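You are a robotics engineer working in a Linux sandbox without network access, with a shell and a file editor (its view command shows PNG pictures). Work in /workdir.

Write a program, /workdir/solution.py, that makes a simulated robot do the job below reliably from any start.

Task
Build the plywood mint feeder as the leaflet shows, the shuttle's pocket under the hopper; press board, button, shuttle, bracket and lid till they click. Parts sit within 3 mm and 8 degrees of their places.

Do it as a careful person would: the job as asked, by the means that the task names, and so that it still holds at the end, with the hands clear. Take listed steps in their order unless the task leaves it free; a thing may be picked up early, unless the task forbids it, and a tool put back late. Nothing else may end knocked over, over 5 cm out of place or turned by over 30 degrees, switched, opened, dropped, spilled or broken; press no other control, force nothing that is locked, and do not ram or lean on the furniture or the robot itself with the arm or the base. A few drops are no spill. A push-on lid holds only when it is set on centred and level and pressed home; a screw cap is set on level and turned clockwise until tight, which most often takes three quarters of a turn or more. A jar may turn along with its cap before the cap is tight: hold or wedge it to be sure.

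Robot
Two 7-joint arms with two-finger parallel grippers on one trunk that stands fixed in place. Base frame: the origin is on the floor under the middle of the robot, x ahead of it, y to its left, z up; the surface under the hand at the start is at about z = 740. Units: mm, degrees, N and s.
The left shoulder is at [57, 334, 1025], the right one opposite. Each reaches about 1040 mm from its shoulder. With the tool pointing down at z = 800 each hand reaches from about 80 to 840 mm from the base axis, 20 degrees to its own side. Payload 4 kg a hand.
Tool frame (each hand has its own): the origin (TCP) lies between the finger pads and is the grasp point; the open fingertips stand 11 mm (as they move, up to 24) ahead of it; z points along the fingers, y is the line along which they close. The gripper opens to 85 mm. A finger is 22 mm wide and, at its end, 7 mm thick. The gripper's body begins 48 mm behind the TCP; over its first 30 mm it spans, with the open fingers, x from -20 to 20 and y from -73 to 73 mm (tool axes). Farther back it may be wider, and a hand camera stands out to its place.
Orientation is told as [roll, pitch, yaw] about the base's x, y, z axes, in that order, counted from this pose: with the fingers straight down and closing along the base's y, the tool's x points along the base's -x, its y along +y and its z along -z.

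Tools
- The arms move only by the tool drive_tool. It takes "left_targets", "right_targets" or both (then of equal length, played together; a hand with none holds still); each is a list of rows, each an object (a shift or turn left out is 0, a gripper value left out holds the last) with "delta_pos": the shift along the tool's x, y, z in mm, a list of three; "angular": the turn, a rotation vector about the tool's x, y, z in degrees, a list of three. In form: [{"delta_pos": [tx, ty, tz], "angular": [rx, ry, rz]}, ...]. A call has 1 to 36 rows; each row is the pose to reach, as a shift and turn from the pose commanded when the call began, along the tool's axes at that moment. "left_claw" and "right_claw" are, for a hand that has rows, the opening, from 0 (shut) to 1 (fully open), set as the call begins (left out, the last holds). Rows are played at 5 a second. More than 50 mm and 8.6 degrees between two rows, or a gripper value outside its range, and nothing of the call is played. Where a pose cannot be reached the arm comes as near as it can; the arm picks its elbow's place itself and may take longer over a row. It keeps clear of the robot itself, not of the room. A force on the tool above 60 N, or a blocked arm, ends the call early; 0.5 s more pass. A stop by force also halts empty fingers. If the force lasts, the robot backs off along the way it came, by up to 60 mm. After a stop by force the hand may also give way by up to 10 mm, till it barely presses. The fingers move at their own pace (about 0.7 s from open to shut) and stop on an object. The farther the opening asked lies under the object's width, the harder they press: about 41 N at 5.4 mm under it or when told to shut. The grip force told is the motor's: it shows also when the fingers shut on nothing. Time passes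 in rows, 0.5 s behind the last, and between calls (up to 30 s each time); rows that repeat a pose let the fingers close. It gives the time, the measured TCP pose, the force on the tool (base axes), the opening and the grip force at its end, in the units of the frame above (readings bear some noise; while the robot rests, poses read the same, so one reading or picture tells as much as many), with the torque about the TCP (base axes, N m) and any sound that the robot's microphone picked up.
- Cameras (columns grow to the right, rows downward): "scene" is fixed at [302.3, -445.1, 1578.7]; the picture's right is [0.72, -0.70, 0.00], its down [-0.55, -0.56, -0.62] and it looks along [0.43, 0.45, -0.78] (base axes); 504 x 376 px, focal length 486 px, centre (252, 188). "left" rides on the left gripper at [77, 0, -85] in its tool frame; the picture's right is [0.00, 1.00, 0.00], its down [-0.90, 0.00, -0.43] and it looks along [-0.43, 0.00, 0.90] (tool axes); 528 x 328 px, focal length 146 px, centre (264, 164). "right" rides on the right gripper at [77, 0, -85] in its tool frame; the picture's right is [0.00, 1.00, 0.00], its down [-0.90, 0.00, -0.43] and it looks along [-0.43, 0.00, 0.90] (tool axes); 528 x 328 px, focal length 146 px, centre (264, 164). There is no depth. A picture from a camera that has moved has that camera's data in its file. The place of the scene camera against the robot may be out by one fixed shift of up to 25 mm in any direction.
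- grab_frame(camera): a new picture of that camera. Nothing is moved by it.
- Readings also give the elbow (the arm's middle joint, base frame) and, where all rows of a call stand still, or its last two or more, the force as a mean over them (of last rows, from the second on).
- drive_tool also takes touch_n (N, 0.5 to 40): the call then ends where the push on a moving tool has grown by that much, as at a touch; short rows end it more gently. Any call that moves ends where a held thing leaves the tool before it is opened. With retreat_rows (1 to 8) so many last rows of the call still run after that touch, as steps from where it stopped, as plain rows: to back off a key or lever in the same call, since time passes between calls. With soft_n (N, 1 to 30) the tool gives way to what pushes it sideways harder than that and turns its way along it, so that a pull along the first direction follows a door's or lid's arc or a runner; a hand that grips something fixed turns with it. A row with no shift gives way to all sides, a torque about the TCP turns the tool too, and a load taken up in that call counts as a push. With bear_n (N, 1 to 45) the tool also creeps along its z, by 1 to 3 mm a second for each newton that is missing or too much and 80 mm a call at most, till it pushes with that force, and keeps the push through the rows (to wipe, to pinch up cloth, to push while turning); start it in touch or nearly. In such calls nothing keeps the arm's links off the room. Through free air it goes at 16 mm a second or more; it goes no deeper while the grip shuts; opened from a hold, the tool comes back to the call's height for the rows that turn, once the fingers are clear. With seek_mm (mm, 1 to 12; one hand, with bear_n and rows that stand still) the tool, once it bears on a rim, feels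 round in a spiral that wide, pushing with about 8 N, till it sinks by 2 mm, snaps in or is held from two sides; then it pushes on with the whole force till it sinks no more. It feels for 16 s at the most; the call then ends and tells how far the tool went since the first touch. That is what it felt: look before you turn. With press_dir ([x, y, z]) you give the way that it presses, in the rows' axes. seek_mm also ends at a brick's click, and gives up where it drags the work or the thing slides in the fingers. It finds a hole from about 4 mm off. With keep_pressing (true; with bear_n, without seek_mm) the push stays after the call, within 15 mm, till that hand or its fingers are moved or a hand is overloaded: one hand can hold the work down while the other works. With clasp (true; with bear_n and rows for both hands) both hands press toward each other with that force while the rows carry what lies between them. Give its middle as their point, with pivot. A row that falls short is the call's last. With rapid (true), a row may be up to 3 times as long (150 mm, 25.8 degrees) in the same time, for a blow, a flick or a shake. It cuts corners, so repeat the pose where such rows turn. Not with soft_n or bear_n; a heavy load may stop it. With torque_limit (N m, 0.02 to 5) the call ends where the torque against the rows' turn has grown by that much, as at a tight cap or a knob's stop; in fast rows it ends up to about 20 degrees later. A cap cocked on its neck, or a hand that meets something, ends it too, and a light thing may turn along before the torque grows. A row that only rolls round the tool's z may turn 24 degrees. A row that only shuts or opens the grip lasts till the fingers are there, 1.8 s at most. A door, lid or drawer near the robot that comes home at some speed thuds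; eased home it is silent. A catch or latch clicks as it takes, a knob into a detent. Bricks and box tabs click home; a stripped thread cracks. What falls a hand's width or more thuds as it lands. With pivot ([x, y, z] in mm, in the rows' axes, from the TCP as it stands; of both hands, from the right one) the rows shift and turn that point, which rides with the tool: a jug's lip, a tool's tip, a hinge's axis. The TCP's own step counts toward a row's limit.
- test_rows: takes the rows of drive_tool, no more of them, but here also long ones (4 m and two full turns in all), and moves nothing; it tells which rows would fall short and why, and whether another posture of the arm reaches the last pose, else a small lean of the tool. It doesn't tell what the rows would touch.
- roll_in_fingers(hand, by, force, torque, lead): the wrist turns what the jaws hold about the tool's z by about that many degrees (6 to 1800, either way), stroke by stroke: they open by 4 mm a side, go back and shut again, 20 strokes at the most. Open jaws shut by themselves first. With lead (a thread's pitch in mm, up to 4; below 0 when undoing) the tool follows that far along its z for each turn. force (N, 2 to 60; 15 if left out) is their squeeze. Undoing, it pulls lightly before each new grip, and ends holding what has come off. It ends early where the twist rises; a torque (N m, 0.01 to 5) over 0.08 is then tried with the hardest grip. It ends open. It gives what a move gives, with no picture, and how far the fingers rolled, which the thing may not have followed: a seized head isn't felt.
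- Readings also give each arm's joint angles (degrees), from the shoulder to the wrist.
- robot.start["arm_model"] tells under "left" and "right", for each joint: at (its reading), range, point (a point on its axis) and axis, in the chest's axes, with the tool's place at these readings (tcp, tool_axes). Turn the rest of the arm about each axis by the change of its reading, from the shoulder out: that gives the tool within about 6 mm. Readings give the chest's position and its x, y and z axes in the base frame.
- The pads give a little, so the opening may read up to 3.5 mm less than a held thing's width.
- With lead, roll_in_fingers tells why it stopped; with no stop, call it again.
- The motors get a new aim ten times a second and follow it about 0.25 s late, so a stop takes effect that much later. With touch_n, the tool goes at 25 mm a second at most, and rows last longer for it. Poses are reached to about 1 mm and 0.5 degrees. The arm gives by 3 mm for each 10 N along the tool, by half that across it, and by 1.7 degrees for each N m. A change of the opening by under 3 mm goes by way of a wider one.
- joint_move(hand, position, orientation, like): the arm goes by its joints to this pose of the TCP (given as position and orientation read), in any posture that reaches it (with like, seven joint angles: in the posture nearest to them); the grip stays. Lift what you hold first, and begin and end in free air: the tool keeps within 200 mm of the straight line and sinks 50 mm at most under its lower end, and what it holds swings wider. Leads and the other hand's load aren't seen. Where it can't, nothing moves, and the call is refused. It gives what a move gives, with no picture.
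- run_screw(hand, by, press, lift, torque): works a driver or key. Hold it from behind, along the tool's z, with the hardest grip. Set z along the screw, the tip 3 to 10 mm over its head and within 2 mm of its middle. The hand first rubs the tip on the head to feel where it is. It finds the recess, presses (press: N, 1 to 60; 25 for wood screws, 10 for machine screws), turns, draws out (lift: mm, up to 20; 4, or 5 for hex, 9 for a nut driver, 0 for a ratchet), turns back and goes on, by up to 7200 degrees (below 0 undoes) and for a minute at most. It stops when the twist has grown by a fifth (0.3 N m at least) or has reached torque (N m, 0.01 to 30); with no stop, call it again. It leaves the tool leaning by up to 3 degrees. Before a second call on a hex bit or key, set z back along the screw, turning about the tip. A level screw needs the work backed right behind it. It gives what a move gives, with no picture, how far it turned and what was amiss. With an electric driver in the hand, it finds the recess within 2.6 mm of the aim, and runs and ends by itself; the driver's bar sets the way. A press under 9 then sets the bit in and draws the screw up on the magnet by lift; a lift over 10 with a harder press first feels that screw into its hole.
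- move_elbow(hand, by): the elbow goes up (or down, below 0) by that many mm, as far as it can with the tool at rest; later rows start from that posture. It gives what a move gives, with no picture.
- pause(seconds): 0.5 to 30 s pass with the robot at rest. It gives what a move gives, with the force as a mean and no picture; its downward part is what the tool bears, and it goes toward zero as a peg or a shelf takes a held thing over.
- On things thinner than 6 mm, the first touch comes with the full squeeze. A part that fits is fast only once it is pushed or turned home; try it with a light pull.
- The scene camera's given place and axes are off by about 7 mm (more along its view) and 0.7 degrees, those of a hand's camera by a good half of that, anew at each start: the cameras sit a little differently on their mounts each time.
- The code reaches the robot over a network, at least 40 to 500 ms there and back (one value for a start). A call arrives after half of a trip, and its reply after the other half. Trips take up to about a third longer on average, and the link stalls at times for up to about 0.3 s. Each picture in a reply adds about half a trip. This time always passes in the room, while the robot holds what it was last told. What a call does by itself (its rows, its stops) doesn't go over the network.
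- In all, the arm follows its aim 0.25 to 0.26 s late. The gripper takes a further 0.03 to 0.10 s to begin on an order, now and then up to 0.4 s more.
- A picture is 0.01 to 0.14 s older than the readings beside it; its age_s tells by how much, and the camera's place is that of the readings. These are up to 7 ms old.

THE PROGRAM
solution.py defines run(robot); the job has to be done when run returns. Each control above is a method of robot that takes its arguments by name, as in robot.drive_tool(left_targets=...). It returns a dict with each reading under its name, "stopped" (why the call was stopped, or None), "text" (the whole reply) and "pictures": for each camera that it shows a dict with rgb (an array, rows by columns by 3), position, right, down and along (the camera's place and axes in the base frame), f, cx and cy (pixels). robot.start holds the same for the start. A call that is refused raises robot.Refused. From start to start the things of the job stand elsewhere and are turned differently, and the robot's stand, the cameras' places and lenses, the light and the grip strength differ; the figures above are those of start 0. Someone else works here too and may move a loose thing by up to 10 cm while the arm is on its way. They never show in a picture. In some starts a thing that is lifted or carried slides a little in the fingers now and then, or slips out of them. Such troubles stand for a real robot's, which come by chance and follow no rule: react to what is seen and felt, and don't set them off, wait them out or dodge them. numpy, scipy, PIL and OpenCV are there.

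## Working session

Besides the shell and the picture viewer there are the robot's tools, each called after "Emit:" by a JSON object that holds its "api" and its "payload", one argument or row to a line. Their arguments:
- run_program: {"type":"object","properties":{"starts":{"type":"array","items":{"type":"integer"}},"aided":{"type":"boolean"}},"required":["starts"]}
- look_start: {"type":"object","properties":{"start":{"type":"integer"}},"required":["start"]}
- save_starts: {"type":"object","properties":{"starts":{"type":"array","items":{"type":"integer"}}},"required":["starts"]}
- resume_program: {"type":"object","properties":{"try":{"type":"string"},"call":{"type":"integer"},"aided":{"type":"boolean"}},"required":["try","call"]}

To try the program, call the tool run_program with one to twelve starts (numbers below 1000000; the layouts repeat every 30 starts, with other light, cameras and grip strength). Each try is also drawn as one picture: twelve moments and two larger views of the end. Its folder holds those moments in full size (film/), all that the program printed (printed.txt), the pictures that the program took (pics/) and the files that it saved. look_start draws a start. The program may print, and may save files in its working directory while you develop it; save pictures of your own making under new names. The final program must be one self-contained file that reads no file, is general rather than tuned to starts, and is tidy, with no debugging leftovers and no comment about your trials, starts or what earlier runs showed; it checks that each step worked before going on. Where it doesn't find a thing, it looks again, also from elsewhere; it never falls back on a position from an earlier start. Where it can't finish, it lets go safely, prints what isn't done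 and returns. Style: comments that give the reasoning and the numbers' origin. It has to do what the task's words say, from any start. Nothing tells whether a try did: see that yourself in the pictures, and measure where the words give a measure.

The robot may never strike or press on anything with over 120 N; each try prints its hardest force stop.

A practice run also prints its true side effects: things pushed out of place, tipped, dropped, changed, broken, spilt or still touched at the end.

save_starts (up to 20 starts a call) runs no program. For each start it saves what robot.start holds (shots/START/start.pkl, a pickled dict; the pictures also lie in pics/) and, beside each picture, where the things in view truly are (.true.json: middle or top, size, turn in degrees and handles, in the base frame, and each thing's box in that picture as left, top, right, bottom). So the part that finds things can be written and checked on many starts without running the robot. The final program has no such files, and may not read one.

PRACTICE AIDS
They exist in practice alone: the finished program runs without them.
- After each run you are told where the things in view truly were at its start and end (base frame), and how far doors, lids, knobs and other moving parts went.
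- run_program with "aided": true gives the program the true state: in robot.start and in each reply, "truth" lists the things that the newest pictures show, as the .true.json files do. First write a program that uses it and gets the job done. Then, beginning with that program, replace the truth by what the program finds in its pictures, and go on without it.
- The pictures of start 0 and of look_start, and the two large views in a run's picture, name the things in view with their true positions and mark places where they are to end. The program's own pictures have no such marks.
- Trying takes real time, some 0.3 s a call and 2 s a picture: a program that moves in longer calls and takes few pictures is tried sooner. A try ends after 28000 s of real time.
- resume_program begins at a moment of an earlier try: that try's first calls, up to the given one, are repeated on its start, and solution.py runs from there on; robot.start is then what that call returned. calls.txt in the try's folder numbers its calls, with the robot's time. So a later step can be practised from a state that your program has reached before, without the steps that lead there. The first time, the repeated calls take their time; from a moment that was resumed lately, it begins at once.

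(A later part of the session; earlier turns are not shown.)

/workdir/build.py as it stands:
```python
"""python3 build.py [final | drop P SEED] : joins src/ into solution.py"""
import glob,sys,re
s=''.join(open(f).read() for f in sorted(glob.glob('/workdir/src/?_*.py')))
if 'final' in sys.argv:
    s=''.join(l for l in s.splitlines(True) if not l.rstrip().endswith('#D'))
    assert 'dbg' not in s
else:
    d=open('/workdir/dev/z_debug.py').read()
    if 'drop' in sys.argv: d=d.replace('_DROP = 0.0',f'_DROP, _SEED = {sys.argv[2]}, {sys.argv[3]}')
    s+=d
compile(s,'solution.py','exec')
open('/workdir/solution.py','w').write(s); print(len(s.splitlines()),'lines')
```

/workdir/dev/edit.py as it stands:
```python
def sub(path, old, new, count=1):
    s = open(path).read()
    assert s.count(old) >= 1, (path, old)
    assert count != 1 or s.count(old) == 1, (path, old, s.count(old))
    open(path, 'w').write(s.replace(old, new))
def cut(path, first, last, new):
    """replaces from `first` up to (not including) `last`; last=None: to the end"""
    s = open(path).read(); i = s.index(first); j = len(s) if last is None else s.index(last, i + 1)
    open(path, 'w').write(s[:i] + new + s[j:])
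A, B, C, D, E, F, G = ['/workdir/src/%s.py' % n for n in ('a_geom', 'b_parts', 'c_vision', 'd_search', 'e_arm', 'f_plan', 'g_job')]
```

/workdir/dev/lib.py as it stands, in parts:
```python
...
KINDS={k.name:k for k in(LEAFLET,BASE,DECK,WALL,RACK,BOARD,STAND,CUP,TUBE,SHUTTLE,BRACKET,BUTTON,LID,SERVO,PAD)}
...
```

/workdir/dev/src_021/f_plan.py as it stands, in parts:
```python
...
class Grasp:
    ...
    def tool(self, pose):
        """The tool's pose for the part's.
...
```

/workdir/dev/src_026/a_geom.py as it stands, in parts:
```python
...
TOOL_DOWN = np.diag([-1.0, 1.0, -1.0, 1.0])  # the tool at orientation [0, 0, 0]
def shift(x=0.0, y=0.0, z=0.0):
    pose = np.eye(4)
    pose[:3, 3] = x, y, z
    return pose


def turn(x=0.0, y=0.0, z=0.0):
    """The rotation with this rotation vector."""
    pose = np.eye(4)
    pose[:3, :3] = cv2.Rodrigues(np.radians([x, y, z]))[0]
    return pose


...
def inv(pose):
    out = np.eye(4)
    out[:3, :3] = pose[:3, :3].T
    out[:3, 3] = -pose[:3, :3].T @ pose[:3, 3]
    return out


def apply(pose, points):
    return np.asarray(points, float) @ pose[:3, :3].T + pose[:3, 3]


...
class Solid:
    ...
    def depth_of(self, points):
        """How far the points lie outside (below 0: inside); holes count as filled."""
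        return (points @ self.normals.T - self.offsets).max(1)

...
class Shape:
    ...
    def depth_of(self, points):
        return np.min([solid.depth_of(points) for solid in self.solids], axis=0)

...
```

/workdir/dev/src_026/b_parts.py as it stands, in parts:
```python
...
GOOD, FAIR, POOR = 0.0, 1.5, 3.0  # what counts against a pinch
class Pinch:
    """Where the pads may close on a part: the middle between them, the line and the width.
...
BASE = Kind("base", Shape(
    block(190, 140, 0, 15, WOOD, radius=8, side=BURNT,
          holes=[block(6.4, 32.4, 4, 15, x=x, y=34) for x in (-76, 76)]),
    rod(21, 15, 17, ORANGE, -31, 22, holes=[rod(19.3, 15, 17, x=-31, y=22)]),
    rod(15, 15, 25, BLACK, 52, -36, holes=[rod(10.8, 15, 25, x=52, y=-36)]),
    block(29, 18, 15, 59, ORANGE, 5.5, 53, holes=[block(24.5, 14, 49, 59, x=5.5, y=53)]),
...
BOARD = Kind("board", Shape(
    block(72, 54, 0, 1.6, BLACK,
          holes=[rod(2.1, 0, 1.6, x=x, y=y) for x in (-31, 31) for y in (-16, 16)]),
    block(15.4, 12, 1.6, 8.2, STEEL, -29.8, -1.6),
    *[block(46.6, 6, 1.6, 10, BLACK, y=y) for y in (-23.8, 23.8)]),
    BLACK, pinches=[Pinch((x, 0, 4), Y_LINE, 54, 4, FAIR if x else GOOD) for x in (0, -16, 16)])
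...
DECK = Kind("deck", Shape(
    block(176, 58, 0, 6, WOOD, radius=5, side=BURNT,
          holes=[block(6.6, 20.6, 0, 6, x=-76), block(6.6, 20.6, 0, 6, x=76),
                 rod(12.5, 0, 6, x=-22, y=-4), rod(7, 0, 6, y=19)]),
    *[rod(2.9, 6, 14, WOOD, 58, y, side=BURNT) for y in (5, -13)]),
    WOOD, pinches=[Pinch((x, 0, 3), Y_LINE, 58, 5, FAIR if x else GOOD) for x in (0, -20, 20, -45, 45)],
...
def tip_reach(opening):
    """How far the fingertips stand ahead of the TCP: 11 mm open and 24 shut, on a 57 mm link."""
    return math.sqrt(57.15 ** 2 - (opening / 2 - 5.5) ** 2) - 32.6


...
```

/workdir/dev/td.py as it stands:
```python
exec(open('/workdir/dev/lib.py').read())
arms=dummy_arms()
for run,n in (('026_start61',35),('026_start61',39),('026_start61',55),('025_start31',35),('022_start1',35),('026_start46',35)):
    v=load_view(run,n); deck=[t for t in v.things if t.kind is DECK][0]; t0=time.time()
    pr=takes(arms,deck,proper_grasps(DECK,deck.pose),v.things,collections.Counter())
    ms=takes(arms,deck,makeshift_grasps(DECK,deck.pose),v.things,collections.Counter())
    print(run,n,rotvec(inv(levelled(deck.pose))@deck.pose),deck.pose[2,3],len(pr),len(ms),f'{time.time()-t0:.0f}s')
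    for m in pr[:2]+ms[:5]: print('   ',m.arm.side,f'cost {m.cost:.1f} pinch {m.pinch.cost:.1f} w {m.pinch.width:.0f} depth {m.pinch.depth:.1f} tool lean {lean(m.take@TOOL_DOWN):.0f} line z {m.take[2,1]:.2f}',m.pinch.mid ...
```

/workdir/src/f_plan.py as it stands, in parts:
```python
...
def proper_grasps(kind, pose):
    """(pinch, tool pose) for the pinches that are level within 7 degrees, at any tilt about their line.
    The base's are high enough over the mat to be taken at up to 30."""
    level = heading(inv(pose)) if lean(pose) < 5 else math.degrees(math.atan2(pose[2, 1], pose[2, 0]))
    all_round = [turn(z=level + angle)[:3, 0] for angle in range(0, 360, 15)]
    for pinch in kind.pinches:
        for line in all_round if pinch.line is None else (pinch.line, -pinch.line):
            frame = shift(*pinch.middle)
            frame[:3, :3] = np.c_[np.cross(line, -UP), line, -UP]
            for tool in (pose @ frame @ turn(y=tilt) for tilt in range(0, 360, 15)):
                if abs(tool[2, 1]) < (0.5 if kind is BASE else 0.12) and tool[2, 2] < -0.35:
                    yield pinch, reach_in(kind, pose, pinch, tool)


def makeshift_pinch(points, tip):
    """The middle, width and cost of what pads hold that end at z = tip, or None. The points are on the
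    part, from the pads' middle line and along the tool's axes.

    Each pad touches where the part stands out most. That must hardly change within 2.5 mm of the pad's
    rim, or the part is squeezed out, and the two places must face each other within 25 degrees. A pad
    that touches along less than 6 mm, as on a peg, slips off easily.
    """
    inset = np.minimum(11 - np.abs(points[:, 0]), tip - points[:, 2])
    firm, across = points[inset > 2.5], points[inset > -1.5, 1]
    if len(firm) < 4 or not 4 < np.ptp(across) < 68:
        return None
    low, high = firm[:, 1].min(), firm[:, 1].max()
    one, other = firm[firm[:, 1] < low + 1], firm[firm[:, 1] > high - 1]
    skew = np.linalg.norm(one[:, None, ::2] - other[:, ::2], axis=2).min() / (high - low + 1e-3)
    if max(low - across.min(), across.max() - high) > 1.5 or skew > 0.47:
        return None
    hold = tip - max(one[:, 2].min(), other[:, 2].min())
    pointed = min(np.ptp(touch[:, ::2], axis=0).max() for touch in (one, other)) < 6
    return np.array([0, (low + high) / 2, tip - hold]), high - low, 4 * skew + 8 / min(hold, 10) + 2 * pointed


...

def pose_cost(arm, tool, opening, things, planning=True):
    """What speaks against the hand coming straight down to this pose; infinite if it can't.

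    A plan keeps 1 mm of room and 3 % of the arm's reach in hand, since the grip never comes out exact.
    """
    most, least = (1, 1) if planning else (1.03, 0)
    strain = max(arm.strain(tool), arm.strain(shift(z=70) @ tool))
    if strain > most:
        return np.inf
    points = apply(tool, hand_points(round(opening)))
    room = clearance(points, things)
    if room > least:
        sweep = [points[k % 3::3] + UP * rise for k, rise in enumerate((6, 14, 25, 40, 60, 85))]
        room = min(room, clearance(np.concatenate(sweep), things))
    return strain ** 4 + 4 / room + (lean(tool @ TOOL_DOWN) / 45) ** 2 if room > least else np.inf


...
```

```bash
cd /workdir; python3 - <<'E'
exec(open('/workdir/dev/edit.py').read())
sub(F,'''    """(pinch, tool pose) for the pinches that are level within 7 degrees, at any tilt about their line.
    The base's are high enough over the mat to be taken at up to 30."""
''','''    """(pinch, tool pose) for the pinches that are about level, at any tilt about their line.

    Off level, the lower finger meets the mat before it has much hold: that limits the thin deck and
    board to 3.5 degrees and the others to 7, while the base is gripped high enough for 30.
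    """
    slant = math.sin(math.radians({DECK: 3.5, BOARD: 3.5, BASE: 30}.get(kind, 7)))
''')
sub(F,'if abs(tool[2, 1]) < (0.5 if kind is BASE else 0.12) and','if abs(tool[2, 1]) < slant and')
sub(F,'for touch in (one, other)) < 6','for touch in (one, other)) < 8')
sub(F,'touches along less than 6 mm','touches along less than 8 mm')
E
OMP_NUM_THREADS=1 python3 dev/td.py | grep -A3 "^0" | head -30; python3 build.py drop 1.0 101
```

```text
026_start61 35 [23.11  0.16 -0.03] 751.042184499462 0 131 12s
    right cost 6.5 pinch 5.2 w 60 depth 3.9 tool lean 15 line z 0.26 [ 0.77 -0.    2.34]
    right cost 6.5 pinch 5.2 w 60 depth 3.9 tool lean 15 line z -0.26 [ 0.77 -0.    2.34]
    right cost 8.0 pinch 6.8 w 41 depth 6.1 tool lean 25 line z 0.00 [68.24 20.26  9.48]
--
026_start61 39 [12.3  -0.02  0.  ] 746.2141997586549 0 92 11s
    right cost 5.5 pinch 4.6 w 34 depth 6.0 tool lean 15 line z 0.26 [72.45 -4.38 11.13]
    right cost 6.0 pinch 5.1 w 59 depth 4.8 tool lean 0 line z 0.00 [ 0.7  -0.54  0.01]
    right cost 6.2 pinch 5.1 w 59 depth 4.8 tool lean 0 line z 0.00 [ 0.7  -0.54  0.01]
--
026_start61 55 [-13.62  -0.13  -0.02] 747.020341773321 0 105 8s
    right cost 6.2 pinch 4.6 w 58 depth 7.2 tool lean 25 line z 0.00 [0.38 0.15 2.61]
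    right cost 6.3 pinch 4.6 w 58 depth 7.2 tool lean 25 line z 0.00 [0.38 0.15 2.61]
    right cost 6.8 pinch 5.9 w 58 depth 3.4 tool lean 0 line z 0.00 [ 0.7   0.99 -0.77]
--
025_start31 35 [23.01  0.28 -0.06] 751.3925326346036 0 133 7s
    right cost 6.3 pinch 5.2 w 60 depth 4.0 tool lean 15 line z -0.26 [0.77 0.01 2.42]
    right cost 6.3 pinch 5.2 w 60 depth 4.0 tool lean 15 line z 0.26 [0.77 0.01 2.42]
    right cost 8.0 pinch 6.8 w 41 depth 6.1 tool lean 25 line z 0.00 [68.19 20.29  9.44]
--
022_start1 35 [23.22  0.19 -0.04] 750.886599317865 0 122 6s
    right cost 7.7 pinch 6.2 w 60 depth 4.6 tool lean 15 line z 0.26 [51.19 -0.05  2.35]
    right cost 7.7 pinch 6.2 w 60 depth 4.6 tool lean 15 line z -0.26 [51.19 -0.05  2.35]
    right cost 8.0 pinch 6.8 w 41 depth 6.1 tool lean 25 line z 0.00 [68.29 20.2   9.46]
--
026_start46 35 [-6.83 -0.06 -0.  ] 742.6080570073884 0 81 11s
    right cost 5.3 pinch 4.6 w 59 depth 5.1 tool lean 0 line z 0.00 [0.71 0.08 2.55]
    right cost 5.6 pinch 4.6 w 59 depth 5.1 tool lean 0 line z 0.00 [0.71 0.08 2.55]
    right cost 6.2 pinch 4.5 w 35 depth 5.4 tool lean 15 line z -0.26 [71.81 -3.55  9.55]
2454 lines
```

```bash
cd /workdir; python3 - <<'E'
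exec(open('/workdir/dev/edit.py').read())
cut(F,'def makeshift_pinch(','def pose_cost(','''def makeshift_pinch(points, sturdy, tip):
    """The middle, width and cost of what pads hold that end at z = tip, or None. The points are on the
    part, from the pads' middle line and along the tool's axes; only the sturdy ones give a hold.

    Each pad touches where the part stands out most. That must hardly change within 2.5 mm of the pad's
    rim, or the part is squeezed out, and the two places must face each other within 25 degrees.
    """
    inset = np.minimum(11 - np.abs(points[:, 0]), tip - points[:, 2])
    firm, across = points[sturdy & (inset > 2.5)], points[inset > -1.5, 1]
    if len(firm) < 4 or not 4 < np.ptp(across) < 68:
        return None
    low, high = firm[:, 1].min(), firm[:, 1].max()
    one, other = firm[firm[:, 1] < low + 1], firm[firm[:, 1] > high - 1]
    skew = np.linalg.norm(one[:, None, ::2] - other[:, ::2], axis=2).min() / (high - low + 1e-3)
    if max(low - across.min(), across.max() - high) > 1.5 or skew > 0.47:
        return None
    hold = tip - max(one[:, 2].min(), other[:, 2].min())
    return np.array([0, (low + high) / 2, tip - hold]), high - low, 4 * skew + 8 / min(hold, 10)


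def makeshift_grasps(kind, pose):
    """(pinch, tool pose) for whatever the pads can get hold of, however the part lies, but for its pegs.

    Such a hold is not exact enough to build with. It brings the part to where a proper one is free.
    """
    shape, thin = kind.shape, kind.pinches[0].thin
    sturdy = Shape(*[solid for solid in shape.solids if solid.radius > 6]).depth_of(shape.fine_skin) < 0.1
    for yaw, tilt, roll in itertools.product(range(0, 360, 15), (-60, -45, -25, 0, 25, 45, 60), (-15, 0, 15)):
        frame = shift(*apply(pose, kind.weight)) @ turn(z=yaw) @ turn(y=tilt) @ turn(x=roll) @ TOOL_DOWN
        skin = apply(inv(frame) @ pose, shape.fine_skin)
        for x in np.arange(round(skin[:, 0].min() / 10), skin[:, 0].max() / 10 + 0.5) * 10:
            rows = np.flatnonzero(np.abs(skin[:, 0] - x) < 13)
            points = skin[rows] - (x, 0, 0)
            for tip in points[:, 2].min() + np.array([5, 8, 12, 17, 24, 32]) if len(points) else ():
                found = tip < points[:, 2].max() + 6 and makeshift_pinch(points, sturdy[rows], tip)
                if found:
                    middle, width, cost = found
                    depth, middle = tip - middle[2], frame @ shift(x) @ shift(*middle)
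                    pinch = Pinch(apply(inv(pose), middle[:3, 3]), None, width, depth, POOR + cost + abs(x) / 40, thin)
                    yield pinch, middle @ shift(z=depth - tip_reach(width - 2))


''')
E
python3 - <<'E'
exec(open('/workdir/dev/lib.py').read())
for k in KINDS.values():
    if k.pinches: print(k.name,[round(s.radius,1) for s in k.shape.solids])
E
OMP_NUM_THREADS=1 python3 dev/td.py | grep -A4 "^0" | head -40; python3 build.py drop 1.0 101
```

```text
base [np.float64(115.0), np.float64(21.1), np.float64(15.9), np.float64(27.8), np.float64(4.1), np.float64(2.4), np.float64(4.1), np.float64(2.4), np.float64(4.1), np.float64(2.4), np.float64(4.1), np.float64(2.4)]
deck [np.float64(91.4), np.float64(5.0), np.float64(5.0)]
wall [np.float64(41.1), np.float64(11.6), np.float64(17.2)]
board [np.float64(45.0), np.float64(10.3), np.float64(23.9), np.float64(23.9)]
cup [np.float64(25.2), np.float64(22.6)]
tube [np.float64(33.1), np.float64(15.2), np.float64(15.6)]
shuttle [np.float64(41.8), np.float64(9.8)]
bracket [np.float64(18.9), np.float64(20.7), np.float64(10.9)]
button [np.float64(11.2), np.float64(15.8), np.float64(11.8), np.float64(11.7)]
lid [np.float64(17.8)]
servo [np.float64(16.8), np.float64(17.1), np.float64(6.3), np.float64(3.3)]
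026_start61 35 [23.11  0.16 -0.03] 751.042184499462 0 42 9s
    right cost 6.5 pinch 5.2 w 60 depth 3.9 tool lean 15 line z 0.26 [ 0.77 -0.    2.34]
    right cost 6.5 pinch 5.2 w 60 depth 3.9 tool lean 15 line z -0.26 [ 0.77 -0.    2.34]
    right cost 6.6 pinch 5.4 w 61 depth 3.9 tool lean 15 line z 0.26 [ 0.67 -0.08  2.29]
    right cost 6.7 pinch 5.4 w 61 depth 3.9 tool lean 15 line z -0.26 [ 0.67 -0.08  2.29]
--
026_start61 39 [12.3  -0.02  0.  ] 746.2141997586549 0 41 10s
    right cost 6.0 pinch 5.1 w 59 depth 4.8 tool lean 0 line z 0.00 [ 0.7  -0.54  0.01]
    right cost 6.2 pinch 5.1 w 59 depth 4.8 tool lean 0 line z 0.00 [ 0.7  -0.54  0.01]
    right cost 6.2 pinch 5.3 w 62 depth 4.8 tool lean 0 line z 0.00 [ 0.75 -0.55 -0.03]
    right cost 6.2 pinch 5.3 w 62 depth 4.8 tool lean 0 line z 0.00 [ 0.75 -0.55 -0.03]
--
026_start61 55 [-13.62  -0.13  -0.02] 747.020341773321 0 33 7s
    right cost 6.2 pinch 4.6 w 58 depth 7.2 tool lean 25 line z 0.00 [0.38 0.15 2.61]
    right cost 6.3 pinch 4.6 w 58 depth 7.2 tool lean 25 line z 0.00 [0.38 0.15 2.61]
    right cost 6.3 pinch 4.8 w 62 depth 6.6 tool lean 25 line z 0.00 [0.27 0.47 2.32]
    right cost 6.5 pinch 4.8 w 62 depth 6.6 tool lean 25 line z 0.00 [0.27 0.47 2.32]
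--
025_start31 35 [23.01  0.28 -0.06] 751.3925326346036 0 44 8s
    right cost 6.3 pinch 5.2 w 60 depth 4.0 tool lean 15 line z -0.26 [0.77 0.01 2.42]
    right cost 6.3 pinch 5.2 w 60 depth 4.0 tool lean 15 line z 0.26 [0.77 0.01 2.42]
    right cost 6.5 pinch 5.4 w 61 depth 4.0 tool lean 15 line z 0.26 [ 0.67 -0.07  2.32]
    right cost 6.6 pinch 5.4 w 61 depth 4.0 tool lean 15 line z -0.26 [ 0.67 -0.07  2.32]
--
022_start1 35 [23.22  0.19 -0.04] 750.886599317865 0 38 7s
    right cost 6.6 pinch 5.4 w 61 depth 3.8 tool lean 15 line z 0.26 [ 0.75 -0.13  2.32]
    right cost 6.6 pinch 5.4 w 61 depth 3.8 tool lean 15 line z -0.26 [ 0.75 -0.13  2.32]
    right cost 6.7 pinch 5.5 w 61 depth 3.8 tool lean 15 line z 0.26 [ 0.67 -0.09  2.23]
    right cost 6.8 pinch 5.5 w 61 depth 3.8 tool lean 15 line z -0.26 [ 0.67 -0.09  2.23]
--
026_start46 35 [-6.83 -0.06 -0.  ] 742.6080570073884 0 19 10s
    right cost 5.3 pinch 4.6 w 59 depth 5.1 tool lean 0 line z 0.00 [0.71 0.08 2.55]
    right cost 5.6 pinch 4.6 w 59 depth 5.1 tool lean 0 line z 0.00 [0.71 0.08 2.55]
    right cost 5.9 pinch 5.1 w 63 depth 5.1 tool lean 0 line z 0.00 [0.71 0.05 2.52]
    right cost 6.0 pinch 5.1 w 63 depth 5.1 tool lean 0 line z 0.00 [0.71 0.05 2.52]
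2453 lines
```

Emit:
{"api": "run_program", "payload": {
  "starts": [44,61,46,31,60,62,64,66],
  "aided": true
}}

```text
start 44: the program ran to its end; ended at 918 s after 433 calls; force stops 0; side effects: none; picture: runs/027_start44/film.png
truly, at the start (base frame, mm): feeder base middle [712.0, -134.0, 769.0], turned 13.0 degrees; micro servo middle [503.0, 11.0, 757.0], turned 166.0 degrees; catch cup middle [694.0, 6.0, 755.0], turned -164.0 degrees; feeder wall middle [700.0, 195.0, 783.0], turned -90.0 degrees; feeder wall middle [700.0, 140.0, 783.0], turned -90.0 degrees; feeder deck middle [479.0, -166.0, 747.0], turned 167.0 degrees; hopper tube middle [847.0, -254.0, 782.0], turned -8.0 degrees; feeder controller board middle [455.0, 88.0, 745.0], turned 89.0 degrees; feed button middle [603.0, -462.0, 751.0], turned -71.0 degrees; mint shuttle middle [604.0, -344.0, 749.0], turned -63.0 degrees; hopper bracket middle [756.0, -462.0, 748.0], turned 126.0 degrees; hopper lid middle [460.0, -302.0, 746.0], turned 152.0 degrees
truly, at the end (base frame, mm): feeder base middle [461.0, 120.0, 769.0], turned 0.0 degrees; feeder wall middle [537.0, 155.0, 783.0], turned -180.0 degrees; feeder deck middle [461.0, 155.0, 820.0], turned 0.0 degrees; hopper tube middle [483.0, 151.0, 870.0], turned 6.0 degrees; feeder controller board middle [423.0, 84.0, 764.0], turned 0.0 degrees; feed button middle [513.0, 85.0, 768.0], turned -14.0 degrees; mint shuttle middle [481.0, 168.0, 829.0], turned 0.0 degrees; hopper bracket middle [496.0, 151.0, 829.0], turned 0.0 degrees; hopper lid middle [483.0, 151.0, 910.0], turned -161.0 degrees
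Trying again: the part left the fingers.
Trying again: the cup is not where it was.
Trying again: the servo is not where it was.
Trying again: the part left the fingers.
The feeder is built.

start 61: the program ran to its end; ended at 723 s after 341 calls; force stops 0; side effects: none; picture: runs/027_start61/film.png
truly, at the start (base frame, mm): feeder base middle [569.0, -86.0, 769.0], turned -84.0 degrees; micro servo middle [726.0, -34.0, 757.0], turned 125.0 degrees; catch cup middle [397.0, -78.0, 755.0], turned 73.0 degrees; feeder wall middle [600.0, 195.0, 783.0], turned -90.0 degrees; feeder wall middle [600.0, 140.0, 783.0], turned -90.0 degrees; feeder deck middle [605.0, -398.0, 758.0], turned 97.0 degrees; hopper tube middle [747.0, 37.0, 782.0], turned 40.0 degrees; feeder controller board middle [613.0, 74.0, 745.0], turned -28.0 degrees; feed button middle [744.0, -96.0, 751.0], turned -95.0 degrees; mint shuttle middle [737.0, -175.0, 749.0], turned 37.0 degrees; hopper bracket middle [563.0, -259.0, 748.0], turned 175.0 degrees; hopper lid middle [442.0, -298.0, 746.0], turned 83.0 degrees
truly, at the end (base frame, mm): feeder base middle [504.0, -19.0, 769.0], turned -60.0 degrees; catch cup middle [508.0, 19.0, 770.0], turned 88.0 degrees; feeder wall middle [496.0, 64.0, 783.0], turned -60.0 degrees; feeder deck middle [534.0, -1.0, 820.0], turned -60.0 degrees; hopper tube middle [541.0, -22.0, 870.0], turned 26.0 degrees; feeder controller board middle [454.0, -3.0, 764.0], turned -60.0 degrees; feed button middle [499.0, -82.0, 768.0], turned -91.0 degrees; mint shuttle middle [556.0, -12.0, 829.0], turned -60.0 degrees; hopper bracket middle [548.0, -34.0, 829.0], turned -60.0 degrees; hopper lid middle [541.0, -22.0, 910.0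], turned 172.0 degrees
Trying again: the part left the fingers.
Trying again: the button is not where it was.
The feeder is built.

start 46: the program ran to its end; ended at 677 s after 344 calls; force stops 0; side effects: none; picture: runs/027_start46/film.png
truly, at the start (base frame, mm): feeder base middle [638.0, 63.0, 769.0], turned 161.0 degrees; micro servo middle [659.0, 252.0, 757.0], turned 119.0 degrees; catch cup middle [380.0, 207.0, 755.0], turned 96.0 degrees; feeder wall middle [600.0, 295.0, 783.0], turned -90.0 degrees; feeder wall middle [600.0, 240.0, 783.0], turned -90.0 degrees; feeder deck middle [677.0, -338.0, 751.0], turned -118.0 degrees; hopper tube middle [483.0, 74.0, 782.0], turned -94.0 degrees; feeder controller board middle [429.0, 291.0, 745.0], turned -94.0 degrees; feed button middle [439.0, 9.0, 751.0], turned 11.0 degrees; mint shuttle middle [407.0, -325.0, 749.0], turned 172.0 degrees; hopper bracket middle [417.0, -218.0, 748.0], turned 57.0 degrees; hopper lid middle [742.0, -178.0, 746.0], turned 112.0 degrees; feeder leaflet middle [889.0, -1.0, 873.0], turned -89.0 degrees
truly, at the end (base frame, mm): feeder base middle [523.0, -87.0, 769.0], turned -150.0 degrees; catch cup middle [560.0, -92.0, 770.0], turned 80.0 degrees; feeder wall middle [605.0, -79.0, 783.0], turned -150.0 degrees; feeder wall middle [473.0, -154.0, 783.0], turned -150.0 degrees; feeder deck middle [539.0, -116.0, 820.0], turned -150.0 degrees; feeder controller board middle [538.0, -37.0, 764.0], turned -150.0 degrees; feed button middle [460.0, -82.0, 768.0], turned -5.0 degrees; mint shuttle middle [529.0, -139.0, 829.0], turned -150.0 degrees; hopper bracket middle [507.0, -130.0, 829.0], turned -151.0 degrees; yellow banana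 plug middle [442.0, -695.0, 746.0], turned -90.0 degrees
Trying again: the part left the fingers.
The feeder is built.

start 31: the program ran to its end; ended at 742 s after 299 calls; force stops 0; side effects: none; picture: runs/027_start31/film.png
truly, at the start (base frame, mm): feeder base middle [569.0, -86.0, 769.0], turned -84.0 degrees; micro servo middle [726.0, -34.0, 757.0], turned 125.0 degrees; catch cup middle [397.0, -78.0, 755.0], turned 73.0 degrees; feeder wall middle [600.0, 195.0, 783.0], turned -90.0 degrees; feeder wall middle [600.0, 140.0, 783.0], turned -90.0 degrees; feeder deck middle [605.0, -398.0, 758.0], turned 97.0 degrees; hopper tube middle [747.0, 37.0, 782.0], turned 40.0 degrees; feeder controller board middle [613.0, 74.0, 745.0], turned -28.0 degrees; feed button middle [744.0, -96.0, 751.0], turned -95.0 degrees; mint shuttle middle [737.0, -174.0, 749.0], turned 37.0 degrees; hopper bracket middle [563.0, -258.0, 748.0], turned 175.0 degrees; hopper lid middle [442.0, -298.0, 746.0], turned 83.0 degrees
truly, at the end (base frame, mm): feeder base middle [500.0, -20.0, 769.0], turned -60.0 degrees; micro servo middle [549.0, 1.0, 807.0], turned -60.0 degrees; catch cup middle [504.0, 17.0, 770.0], turned 88.0 degrees; feeder wall middle [492.0, 63.0, 783.0], turned -60.0 degrees; feeder wall middle [568.0, -69.0, 783.0], turned -60.0 degrees; feeder deck middle [631.0, -400.0, 747.0], turned 90.0 degrees; hopper tube middle [747.0, 37.0, 782.0], turned 40.0 degrees; feeder controller board middle [450.0, -4.0, 764.0], turned -60.0 degrees; feed button middle [495.0, -83.0, 768.0], turned -125.0 degrees; mint shuttle middle [737.0, -174.0, 749.0], turned 37.0 degrees; hopper bracket middle [563.0, -258.0, 748.0],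 turned 175.0 degrees; hopper lid middle [442.0, -298.0, 746.0], turned 83.0 degrees
Trying again: the part left the fingers.
Trying again: the fingers did not close on the deck.
Trying again: the fingers did not get round the deck.
Trying again: the fingers did not get round the deck.
Trying again: the fingers did not get round the deck.
Trying again: the fingers did not get round the deck.
Giving up: the fingers did not get round the deck.
Not put in: deck, shuttle, bracket, tube, lid.

start 60: the program ran to its end; ended at 919 s after 459 calls; force stops 0; side effects: none; picture: runs/027_start60/film.png
truly, at the start (base frame, mm): feeder base middle [692.0, 16.0, 769.0], turned -82.0 degrees; micro servo middle [888.0, -114.0, 757.0], turned -129.0 degrees; catch cup middle [410.0, 101.0, 755.0], turned 102.0 degrees; feeder wall middle [700.0, 295.0, 783.0], turned -90.0 degrees; feeder wall middle [700.0, 240.0, 783.0], turned -90.0 degrees; feeder deck middle [745.0, -349.0, 747.0], turned -180.0 degrees; hopper tube middle [744.0, 198.0, 782.0], turned 66.0 degrees; feeder controller board middle [783.0, 336.0, 745.0], turned -111.0 degrees; feed button middle [533.0, 66.0, 751.0], turned -129.0 degrees; mint shuttle middle [747.0, -162.0, 749.0], turned -60.0 degrees; hopper bracket middle [551.0, -184.0, 748.0], turned -60.0 degrees; hopper lid middle [909.0, -202.0, 746.0], turned 130.0 degrees
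truly, at the end (base frame, mm): feeder base middle [458.0, -39.0, 769.0], turned -59.0 degrees; feeder wall middle [449.0, 44.0, 783.0], turned -59.0 degrees; feeder controller board middle [407.0, -24.0, 764.0], turned -59.0 degrees; yellow banana plug middle [542.0, -695.0, 746.0], turned -90.0 degrees
Trying again: the part left the fingers.
Trying again: the part left the fingers.
Trying again: the fingers did not close on the deck.
The feeder is built.

start 62: the program ran to its end; ended at 707 s after 347 calls; force stops 0; side effects: none; picture: runs/027_start62/film.png
truly, at the start (base frame, mm): feeder base middle [625.0, 17.0, 769.0], turned -90.0 degrees; micro servo middle [476.0, 108.0, 757.0], turned 141.0 degrees; catch cup middle [452.0, 331.0, 755.0], turned -131.0 degrees; feeder wall middle [600.0, 345.0, 783.0], turned -90.0 degrees; feeder wall middle [600.0, 290.0, 783.0], turned -90.0 degrees; feeder deck middle [475.0, -288.0, 747.0], turned -160.0 degrees; hopper tube middle [685.0, 172.0, 782.0], turned 32.0 degrees; feeder controller board middle [463.0, 233.0, 745.0], turned -22.0 degrees; feed button middle [402.0, -112.0, 751.0], turned -167.0 degrees; mint shuttle middle [417.0, -20.0, 749.0], turned -16.0 degrees; hopper bracket middle [692.0, -308.0, 748.0], turned -62.0 degrees; hopper lid middle [655.0, -158.0, 746.0], turned 1.0 degrees
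truly, at the end (base frame, mm): feeder base middle [544.0, -21.0, 769.0], turned -90.0 degrees; feeder wall middle [579.0, -97.0, 783.0], turned -90.0 degrees; feeder deck middle [579.0, -21.0, 820.0], turned -90.0 degrees; feed button middle [508.0, -73.0, 768.0], turned -167.0 degrees; yellow banana plug middle [442.0, -645.0, 746.0], turned -90.0 degrees
Trying again: the part left the fingers.
Trying again: the part left the fingers.
Trying again: the part left the fingers.
The feeder is built.

start 64: the program ran to its end; ended at 1000 s after 457 calls; force stops 0; side effects: none; picture: runs/027_start64/film.png
truly, at the start (base frame, mm): feeder base middle [643.0, 30.0, 769.0], turned -93.0 degrees; micro servo middle [686.0, 410.0, 757.0], turned 17.0 degrees; catch cup middle [497.0, 134.0, 755.0], turned 17.0 degrees; feeder wall middle [650.0, 345.0, 783.0], turned -90.0 degrees; feeder wall middle [650.0, 290.0, 783.0], turned -90.0 degrees; feeder deck middle [630.0, -205.0, 759.0], turned -90.0 degrees; hopper tube middle [624.0, -342.0, 782.0], turned 149.0 degrees; feeder controller board middle [442.0, 37.0, 745.0], turned 24.0 degrees; feed button middle [488.0, -317.0, 751.0], turned -129.0 degrees; mint shuttle middle [435.0, -194.0, 749.0], turned 32.0 degrees; hopper bracket middle [807.0, -331.0, 748.0], turned 118.0 degrees; hopper lid middle [755.0, -136.0, 746.0], turned 75.0 degrees
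truly, at the end (base frame, mm): feeder base middle [579.0, -1.0, 769.0], turned -90.0 degrees; catch cup middle [601.0, 30.0, 770.0], turned 17.0 degrees; feeder wall middle [614.0, -77.0, 783.0], turned -90.0 degrees; feeder wall middle [613.0, 75.0, 783.0], turned -90.0 degrees; feeder deck middle [613.0, -1.0, 820.0], turned -90.0 degrees; hopper tube middle [609.0, -22.0, 870.0], turned 179.0 degrees; feeder controller board middle [543.0, 38.0, 764.0], turned -90.0 degrees; feed button middle [543.0, -53.0, 768.0], turned -98.0 degrees; mint shuttle middle [627.0, -20.0, 829.0], turned -90.0 degrees; hopper bracket middle [609.0, -36.0, 829.0], turned -89.0 degrees; hopper lid middle [609.0, -22.0, 910.0], turned 87.0 degrees; yellow banana plug middle [492.0, -645.0, 746.0], turned -90.0 degrees
Trying again: the part left the fingers.
Trying again: the tube does not look right in its place.
Trying again: a part has popped out.
Trying again: the part left the fingers.
Trying again: stopped in row 1 (right hand): the held thing left the tool; the commanded pose is now the measured one.
The feeder is built.

start 66: the program ran to its end; ended at 973 s after 416 calls; force stops 0; side effects: none; picture: runs/027_start66/film.png
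truly, at the start (base frame, mm): feeder base middle [643.0, -169.0, 769.0], turned -14.0 degrees; micro servo middle [781.0, 87.0, 757.0], turned -83.0 degrees; catch cup middle [705.0, 41.0, 755.0], turned -121.0 degrees; feeder wall middle [700.0, 195.0, 783.0], turned -90.0 degrees; feeder wall middle [700.0, 140.0, 783.0], turned -90.0 degrees; feeder deck middle [720.0, -468.0, 754.0], turned 105.0 degrees; hopper tube middle [813.0, -475.0, 782.0], turned 77.0 degrees; feeder controller board middle [576.0, 6.0, 745.0], turned 66.0 degrees; feed button middle [480.0, -83.0, 751.0], turned -16.0 degrees; mint shuttle middle [553.0, -414.0, 749.0], turned 125.0 degrees; hopper bracket middle [514.0, -313.0, 748.0], turned 59.0 degrees; hopper lid middle [471.0, -223.0, 746.0], turned -52.0 degrees
truly, at the end (base frame, mm): feeder base middle [420.0, 41.0, 769.0], turned 0.0 degrees; catch cup middle [389.0, 63.0, 770.0], turned 178.0 degrees; feeder deck middle [420.0, 75.0, 820.0], turned 0.0 degrees; hopper tube middle [442.0, 70.0, 870.0], turned 137.0 degrees; feeder controller board middle [381.0, 5.0, 764.0], turned 0.0 degrees; feed button middle [471.0, 4.0, 768.0], turned 0.0 degrees; mint shuttle middle [440.0, 89.0, 829.0], turned 0.0 degrees; hopper bracket middle [455.0, 70.0, 829.0], turned 0.0 degrees; hopper lid middle [442.0, 70.0, 910.0], turned -21.0 degrees
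Trying again: the part left the fingers.
Trying again: the part left the fingers.
The feeder is built.
```

```bash
cd /workdir; python3 dev/ev.py 027 2>&1 | cut -c1-200 | head -30; sed -n '/take deck/,$p' runs/027_start31/log.txt | grep -v FINAL | cut -c1-170 | head -40; grep -h "PRACTICE\|find again base" runs/027*/log.txt | cut -c1-150
```

```text
== 31 BAD: ['deck False <T [ 394.2 -109.3  -73. ] y150 t0/0>', 'shuttle False <T [230.9  81.6 -79.4] y97 t0/0>', 'bracket False <T [202.  -93.9 -81.5] y-125 t8/0>', 'tube False <T [ 50.4 212.2 -88. ] 
  [130] DROP base [ 0.   0.  29.5] f:base 0.75 e1 t0/0; take base 0/0 p0.0; !the fingers did not close on the deck! f:deck 0.90 e1 t0/0; take deck 0/0 p0.0; !the fingers did not get round the deck! f:
== 44 ok 
  [171] DROP base [ 0.  -0.  29.5] f:base 0.71 e1 t11/11; take base 0/12 p0.0; !the cup is not where it was! f:cup 0.79 e1 t0/0; take cup 15/15 p0.0; !the servo is not where it was! f:servo 0.56 e1 t0
  [790] slip f:lid 0.87 e0 t0/0; take lid 0/0 p0.0;
== 46 ok 
  [123] DROP base [ 0.   0.  29.5] f:base 0.83 e1 t0/0; take board 0/0 p0.0; down 0; take servo 0/0 p0.0; down 7; f:deck 0.93 e0 t0/1; take deck 0/0 p0.0;
== 60 BAD: ['bracket True <T [ 0.6  2.4 -0.5] y-1 t0/0>'] 
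  [121] DROP base [ 0.   0.  29.5] f:base 0.82 e1 t7/7; take base 0/7 p0.0; down 0; take servo 0/0 p0.0; 
  [496] slip f:deck 0.89 e0 t6/7; take deck 7/1 p3.9; down 7; f:deck 0.93 e1 t0/0; take deck 0/0 p0.0; !the fingers did not close on the deck! f:deck 0.91 e1 t0/1; take deck 0/0 p0.0; down 0; take lid
== 61 ok 
  [123] DROP base [ 0.   0.  29.5] f:base 0.81 e1 t0/0; take board 0/0 p1.5; !the button is not where it was! f:button 0.77 e1 t0/0; take button 0/0 p0.0; down 23; f:deck 0.93 e0 t0/0; take deck 0/0 p
== 62 ok 
  [115] DROP base [ 0.  -0.  29.5] f:base 0.75 e1 t0/0; take board 0/0 p0.0; 
  [246] slip f:cup 0.79 e0 t0/0; take cup 0/0 p0.0; 
  [487] slip f:bracket 0.50 e1 t8/5; take bracket 15/6 p0.0;
== 64 ok 
  [133] DROP base [ 0.   0.  29.5] f:base 0.74 e1 t0/0; take base 15/15 p0.0; down 9; take bracket 15/6 p0.0; !the tube does not look right in its place! f:tube 0.58 e1 t0/1; take lid 15/15 p0.0; !a p
  [785] slip 
  [786] slip f:lid 0.72 e0 t90/90; take lid 75/17 p0.0; down 30; f:lid 0.77 e1 t23/23; take lid 15/9 p0.0;
== 66 BAD: ['servo True?'] 
  [148] DROP base [ 0.   0.  29.5] f:base 0.80 e1 t8/8; take base 15/13 p0.0; 
  [368] slip f:servo 0.61 e0 t90/91; take servo 91/5 p4.3; down 30; f:servo 0.62 e1 t90/91; take servo 45/46 p1.5; down 0; take servo 0/0 p0.0;
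(v43)[490/219] take deck right tilt 8/14 pinch 5.1 w 60 cost 6.3 off [-0.4  0.4 -0. ]
[492/220]     miss right [2.9 0.6 8.6] 0.8 {'right_claw': 0.0}
[492/220]     reply right {'right_claw': 0.0} F [0.  0.4 1.2] {'stopped': 'stopped in row 1 (right hand): the held thing left the tool; the commanded pose is now the meas
[492/220]   opening 0.2 for 60.280921764916336
[494/221] TROUBLE the fingers did not close on the deck
[516/230] find again deck 0.90 (array([ 630.5, -400.3,  740.8]), 90, 0) <T [ 0.5  0.3 -0.8] y-0 t0/0>
(v44)(v45)(v46)[539/233] confirm deck [0.84, 0.68, 0.72] moved [0.6 0.3] False <T [ 0.2 -0.3 -0.5] y-0 t0/0>
(v47)[543/235]     reply right {'touch_n': 8} F [0.  1.1 1.2] {'stopped': "stopped in row 4 (right hand): the force on the tool changed by as much as was asked; the comma
[544/236]     reply right {'touch_n': 8} F [-0.6  0.6  0.7] {'stopped': "stopped in row 2 (right hand): the force on the tool changed by as much as was asked; the command
[544/236] take deck right tilt 0/0 pinch 0.0 w 58 cost 0.7 off [ 0.3 -0.1 -5.9]
[544/236] TROUBLE the fingers did not get round the deck
[561/244] find again deck 0.90 (array([ 630.8, -400.2,  740.9]), 90, 0) <T [ 0.2  0.2 -0.9] y-0 t0/0>
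(v48)(v49)(v50)[580/246] confirm deck [0.86, 0.65, 0.74] moved [0.3 0.1] False <T [ 0.3  0.4 -0.3] y-0 t0/0>
(v51)[585/248]     reply right {'touch_n': 8} F [ 0.  -0.1  1.6] {'stopped': "stopped in row 4 (right hand): the force on the tool changed by as much as was asked; the co
[586/249]     reply right {'touch_n': 8} F [0.7 0.5 2. ] {'stopped': "stopped in row 2 (right hand): the force on the tool changed by as much as was asked; the commanded 
[586/249] take deck right tilt 0/0 pinch 0.0 w 58 cost 1.7 off [-0.3 -0.2 -6.1]
[586/249] TROUBLE the fingers did not get round the deck
[609/258] find again deck 0.89 (array([ 630.7, -400.2,  740.7]), 90, 0) <T [ 0.3  0.2 -0.7] y-0 t0/0>
(v52)(v53)(v54)[630/261] confirm deck [0.85, 0.7, 0.73] moved [0.5 0.3] False <T [ 0.1 -0.2 -0.4] y-0 t0/0>
(v55)[634/263]     reply right {'touch_n': 8} F [-0.9 -0.6  2.2] {'stopped': "stopped in row 4 (right hand): the force on the tool changed by as much as was asked; the co
[636/264]     reply right {'touch_n': 8} F [-0.7 -0.4  0.9] {'stopped': "stopped in row 2 (right hand): the force on the tool changed by as much as was asked; the command
[636/264] take deck right tilt 0/0 pinch 0.0 w 58 cost 3.7 off [ 0.7 -0.1 -6.3]
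[636/264] TROUBLE the fingers did not get round the deck
[653/272] find again deck 0.88 (array([ 630.8, -400.2,  740.8]), 90, 0) <T [ 0.2  0.2 -0.8] y-0 t0/0>
(v56)(v57)(v58)[670/274] confirm deck [0.86, 0.65, 0.73] moved [0.5 0.2] False <T [ 0.3  0.6 -0.4] y-0 t0/0>
(v59)[675/276]     reply right {'touch_n': 8} F [0.6 0.  1.3] {'stopped': "stopped in row 4 (right hand): the force on the tool changed by as much as was asked; the comma
[676/277] take deck right tilt 0/0 pinch 0.0 w 58 cost 4.7 off [ 0.2  0.8 -5.3]
[676/277] TROUBLE the fingers did not get round the deck
[699/286] find again deck 0.90 (array([ 630.7, -400.3,  740.6]), 90, 0) <T [ 0.2  0.3 -0.6] y-0 t0/0>
(v60)(v61)(v62)[722/289] confirm deck [0.84, 0.68, 0.72] moved [0.8 0.3] False <T [ 0.2 -0.4 -0.4] y-0 t0/0>
(v63)[727/291]     reply right {'touch_n': 8} F [-1.7 -0.8  0.5] {'stopped': "stopped in row 4 (right hand): the force on the tool changed by as much as was asked; the co
[728/292]     reply right {'touch_n': 8} F [ 0.8 -0.2  1.7] {'stopped': "stopped in row 2 (right hand): the force on the tool changed by as much as was asked; the command
[728/292] take deck right tilt 0/0 pinch 0.0 w 58 cost 6.7 off [ 0.2 -0.9 -6.1]
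(v2)[130/49] PRACTICE DROP base at 2/9 [ 0.   0.  29.5]
[153/59] find again base 0.75 (array([569.3, -83. , 740. ]), -82, 0) <T [-0.3  0.  -0.5] y-0 t0/0>
(v7)[171/70] PRACTICE DROP base at 8/18 [ 0.  -0.  29.5]
[196/81] find again base 0.71 (array([567.9,   9.6, 757.5]), 14, 11) <T [ 0.8 -1.1 -0.5] y0 t11/11>
(v2)[123/49] PRACTICE DROP base at 9/12 [ 0.   0.  29.5]
[140/58] find again base 0.83 (array([522.9, -88. , 740. ]), -150, 0) <T [ 0.1 -0.  -0.5] y0 t0/0>
(v2)[121/47] PRACTICE DROP base at 7/15 [ 0.   0.  29.5]
[150/59] find again base 0.82 (array([555.2, -21.9, 750.5]), -85, 7) <T [ 0.4  0.3 -0.8] y-0 t7/7>
(v2)[123/49] PRACTICE DROP base at 6/9 [ 0.   0.  29.5]
[146/59] find again base 0.81 (array([503.8, -18.9, 740. ]), -60, 0) <T [ 0.2 -0.1 -0.5] y0 t0/0>
(v2)[115/46] PRACTICE DROP base at 6/9 [ 0.  -0.  29.5]
[142/58] find again base 0.75 (array([544.4, -20.5, 740. ]), -90, 0) <T [-0.4 -0.5 -0.5] y-0 t0/0>
(v2)[133/50] PRACTICE DROP base at 4/10 [ 0.   0.  29.5]
[156/60] find again base 0.74 (array([612.4,   8.5, 740. ]), -105, 0) <T [-0.4  0.5 -0.5] y0 t0/0>
(v2)[148/50] PRACTICE DROP base at 10/16 [ 0.   0.  29.5]
[175/61] find again base 0.80 (array([485.1, -22. , 753. ]), -1, 8) <T [-0.3 -0.6 -0.2] y-0 t8/8>
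```

```bash
cd /workdir; python3 - <<'E'
import cv2,numpy as np,glob
ims=[cv2.imread(glob.glob(f'runs/027_start31/v{n:03d}_*.jpg')[0]) for n in (43,47,44,46)]
cv2.imwrite('/tmp/a.png',cv2.resize(np.vstack([np.hstack(ims[:2]),np.hstack(ims[2:])]),None,fx=.75,fy=.75,interpolation=cv2.INTER_AREA))
E
grep -h "found deck stand\|found bracket pad\|found rack" runs/02[5-7]*/log.txt | awk '{k=$3" "$4; v=$NF; if ($3=="rack") k="rack"; a[k]=a[k]" "v} END{for(k in a) print k, a[k]}'
```

```text
bracket pad  0.71 0.20 0.63 0.69 0.63 0.45 0.65 0.65 0.70 0.68 0.50 0.18 0.64 0.64 0.70 0.68 0.64 0.59 0.58 0.69 0.55 0.52 0.64 0.67 0.20 0.58 0.57 0.69 0.64 0.47 0.65 0.68
deck stand  0.51 0.00 0.46 0.00 0.48 0.10 0.39 0.49 0.65 0.55 0.39 0.12 0.47 0.13 0.58 0.49 0.00 0.00 0.54 0.54 0.46 0.59 0.00 0.00 0.00 0.53 0.46 0.49 0.00 0.19 0.13 0.56
rack  0.74 0.67 0.64 0.76 0.72 0.67 0.75 0.70 0.53 0.73 0.65 0.71 0.63 0.73 0.75 0.72 0.72 0.70 0.76 0.73 0.66 0.70 0.76 0.80 0.68 0.77 0.67 0.77 0.74 0.71 0.77 0.74
```

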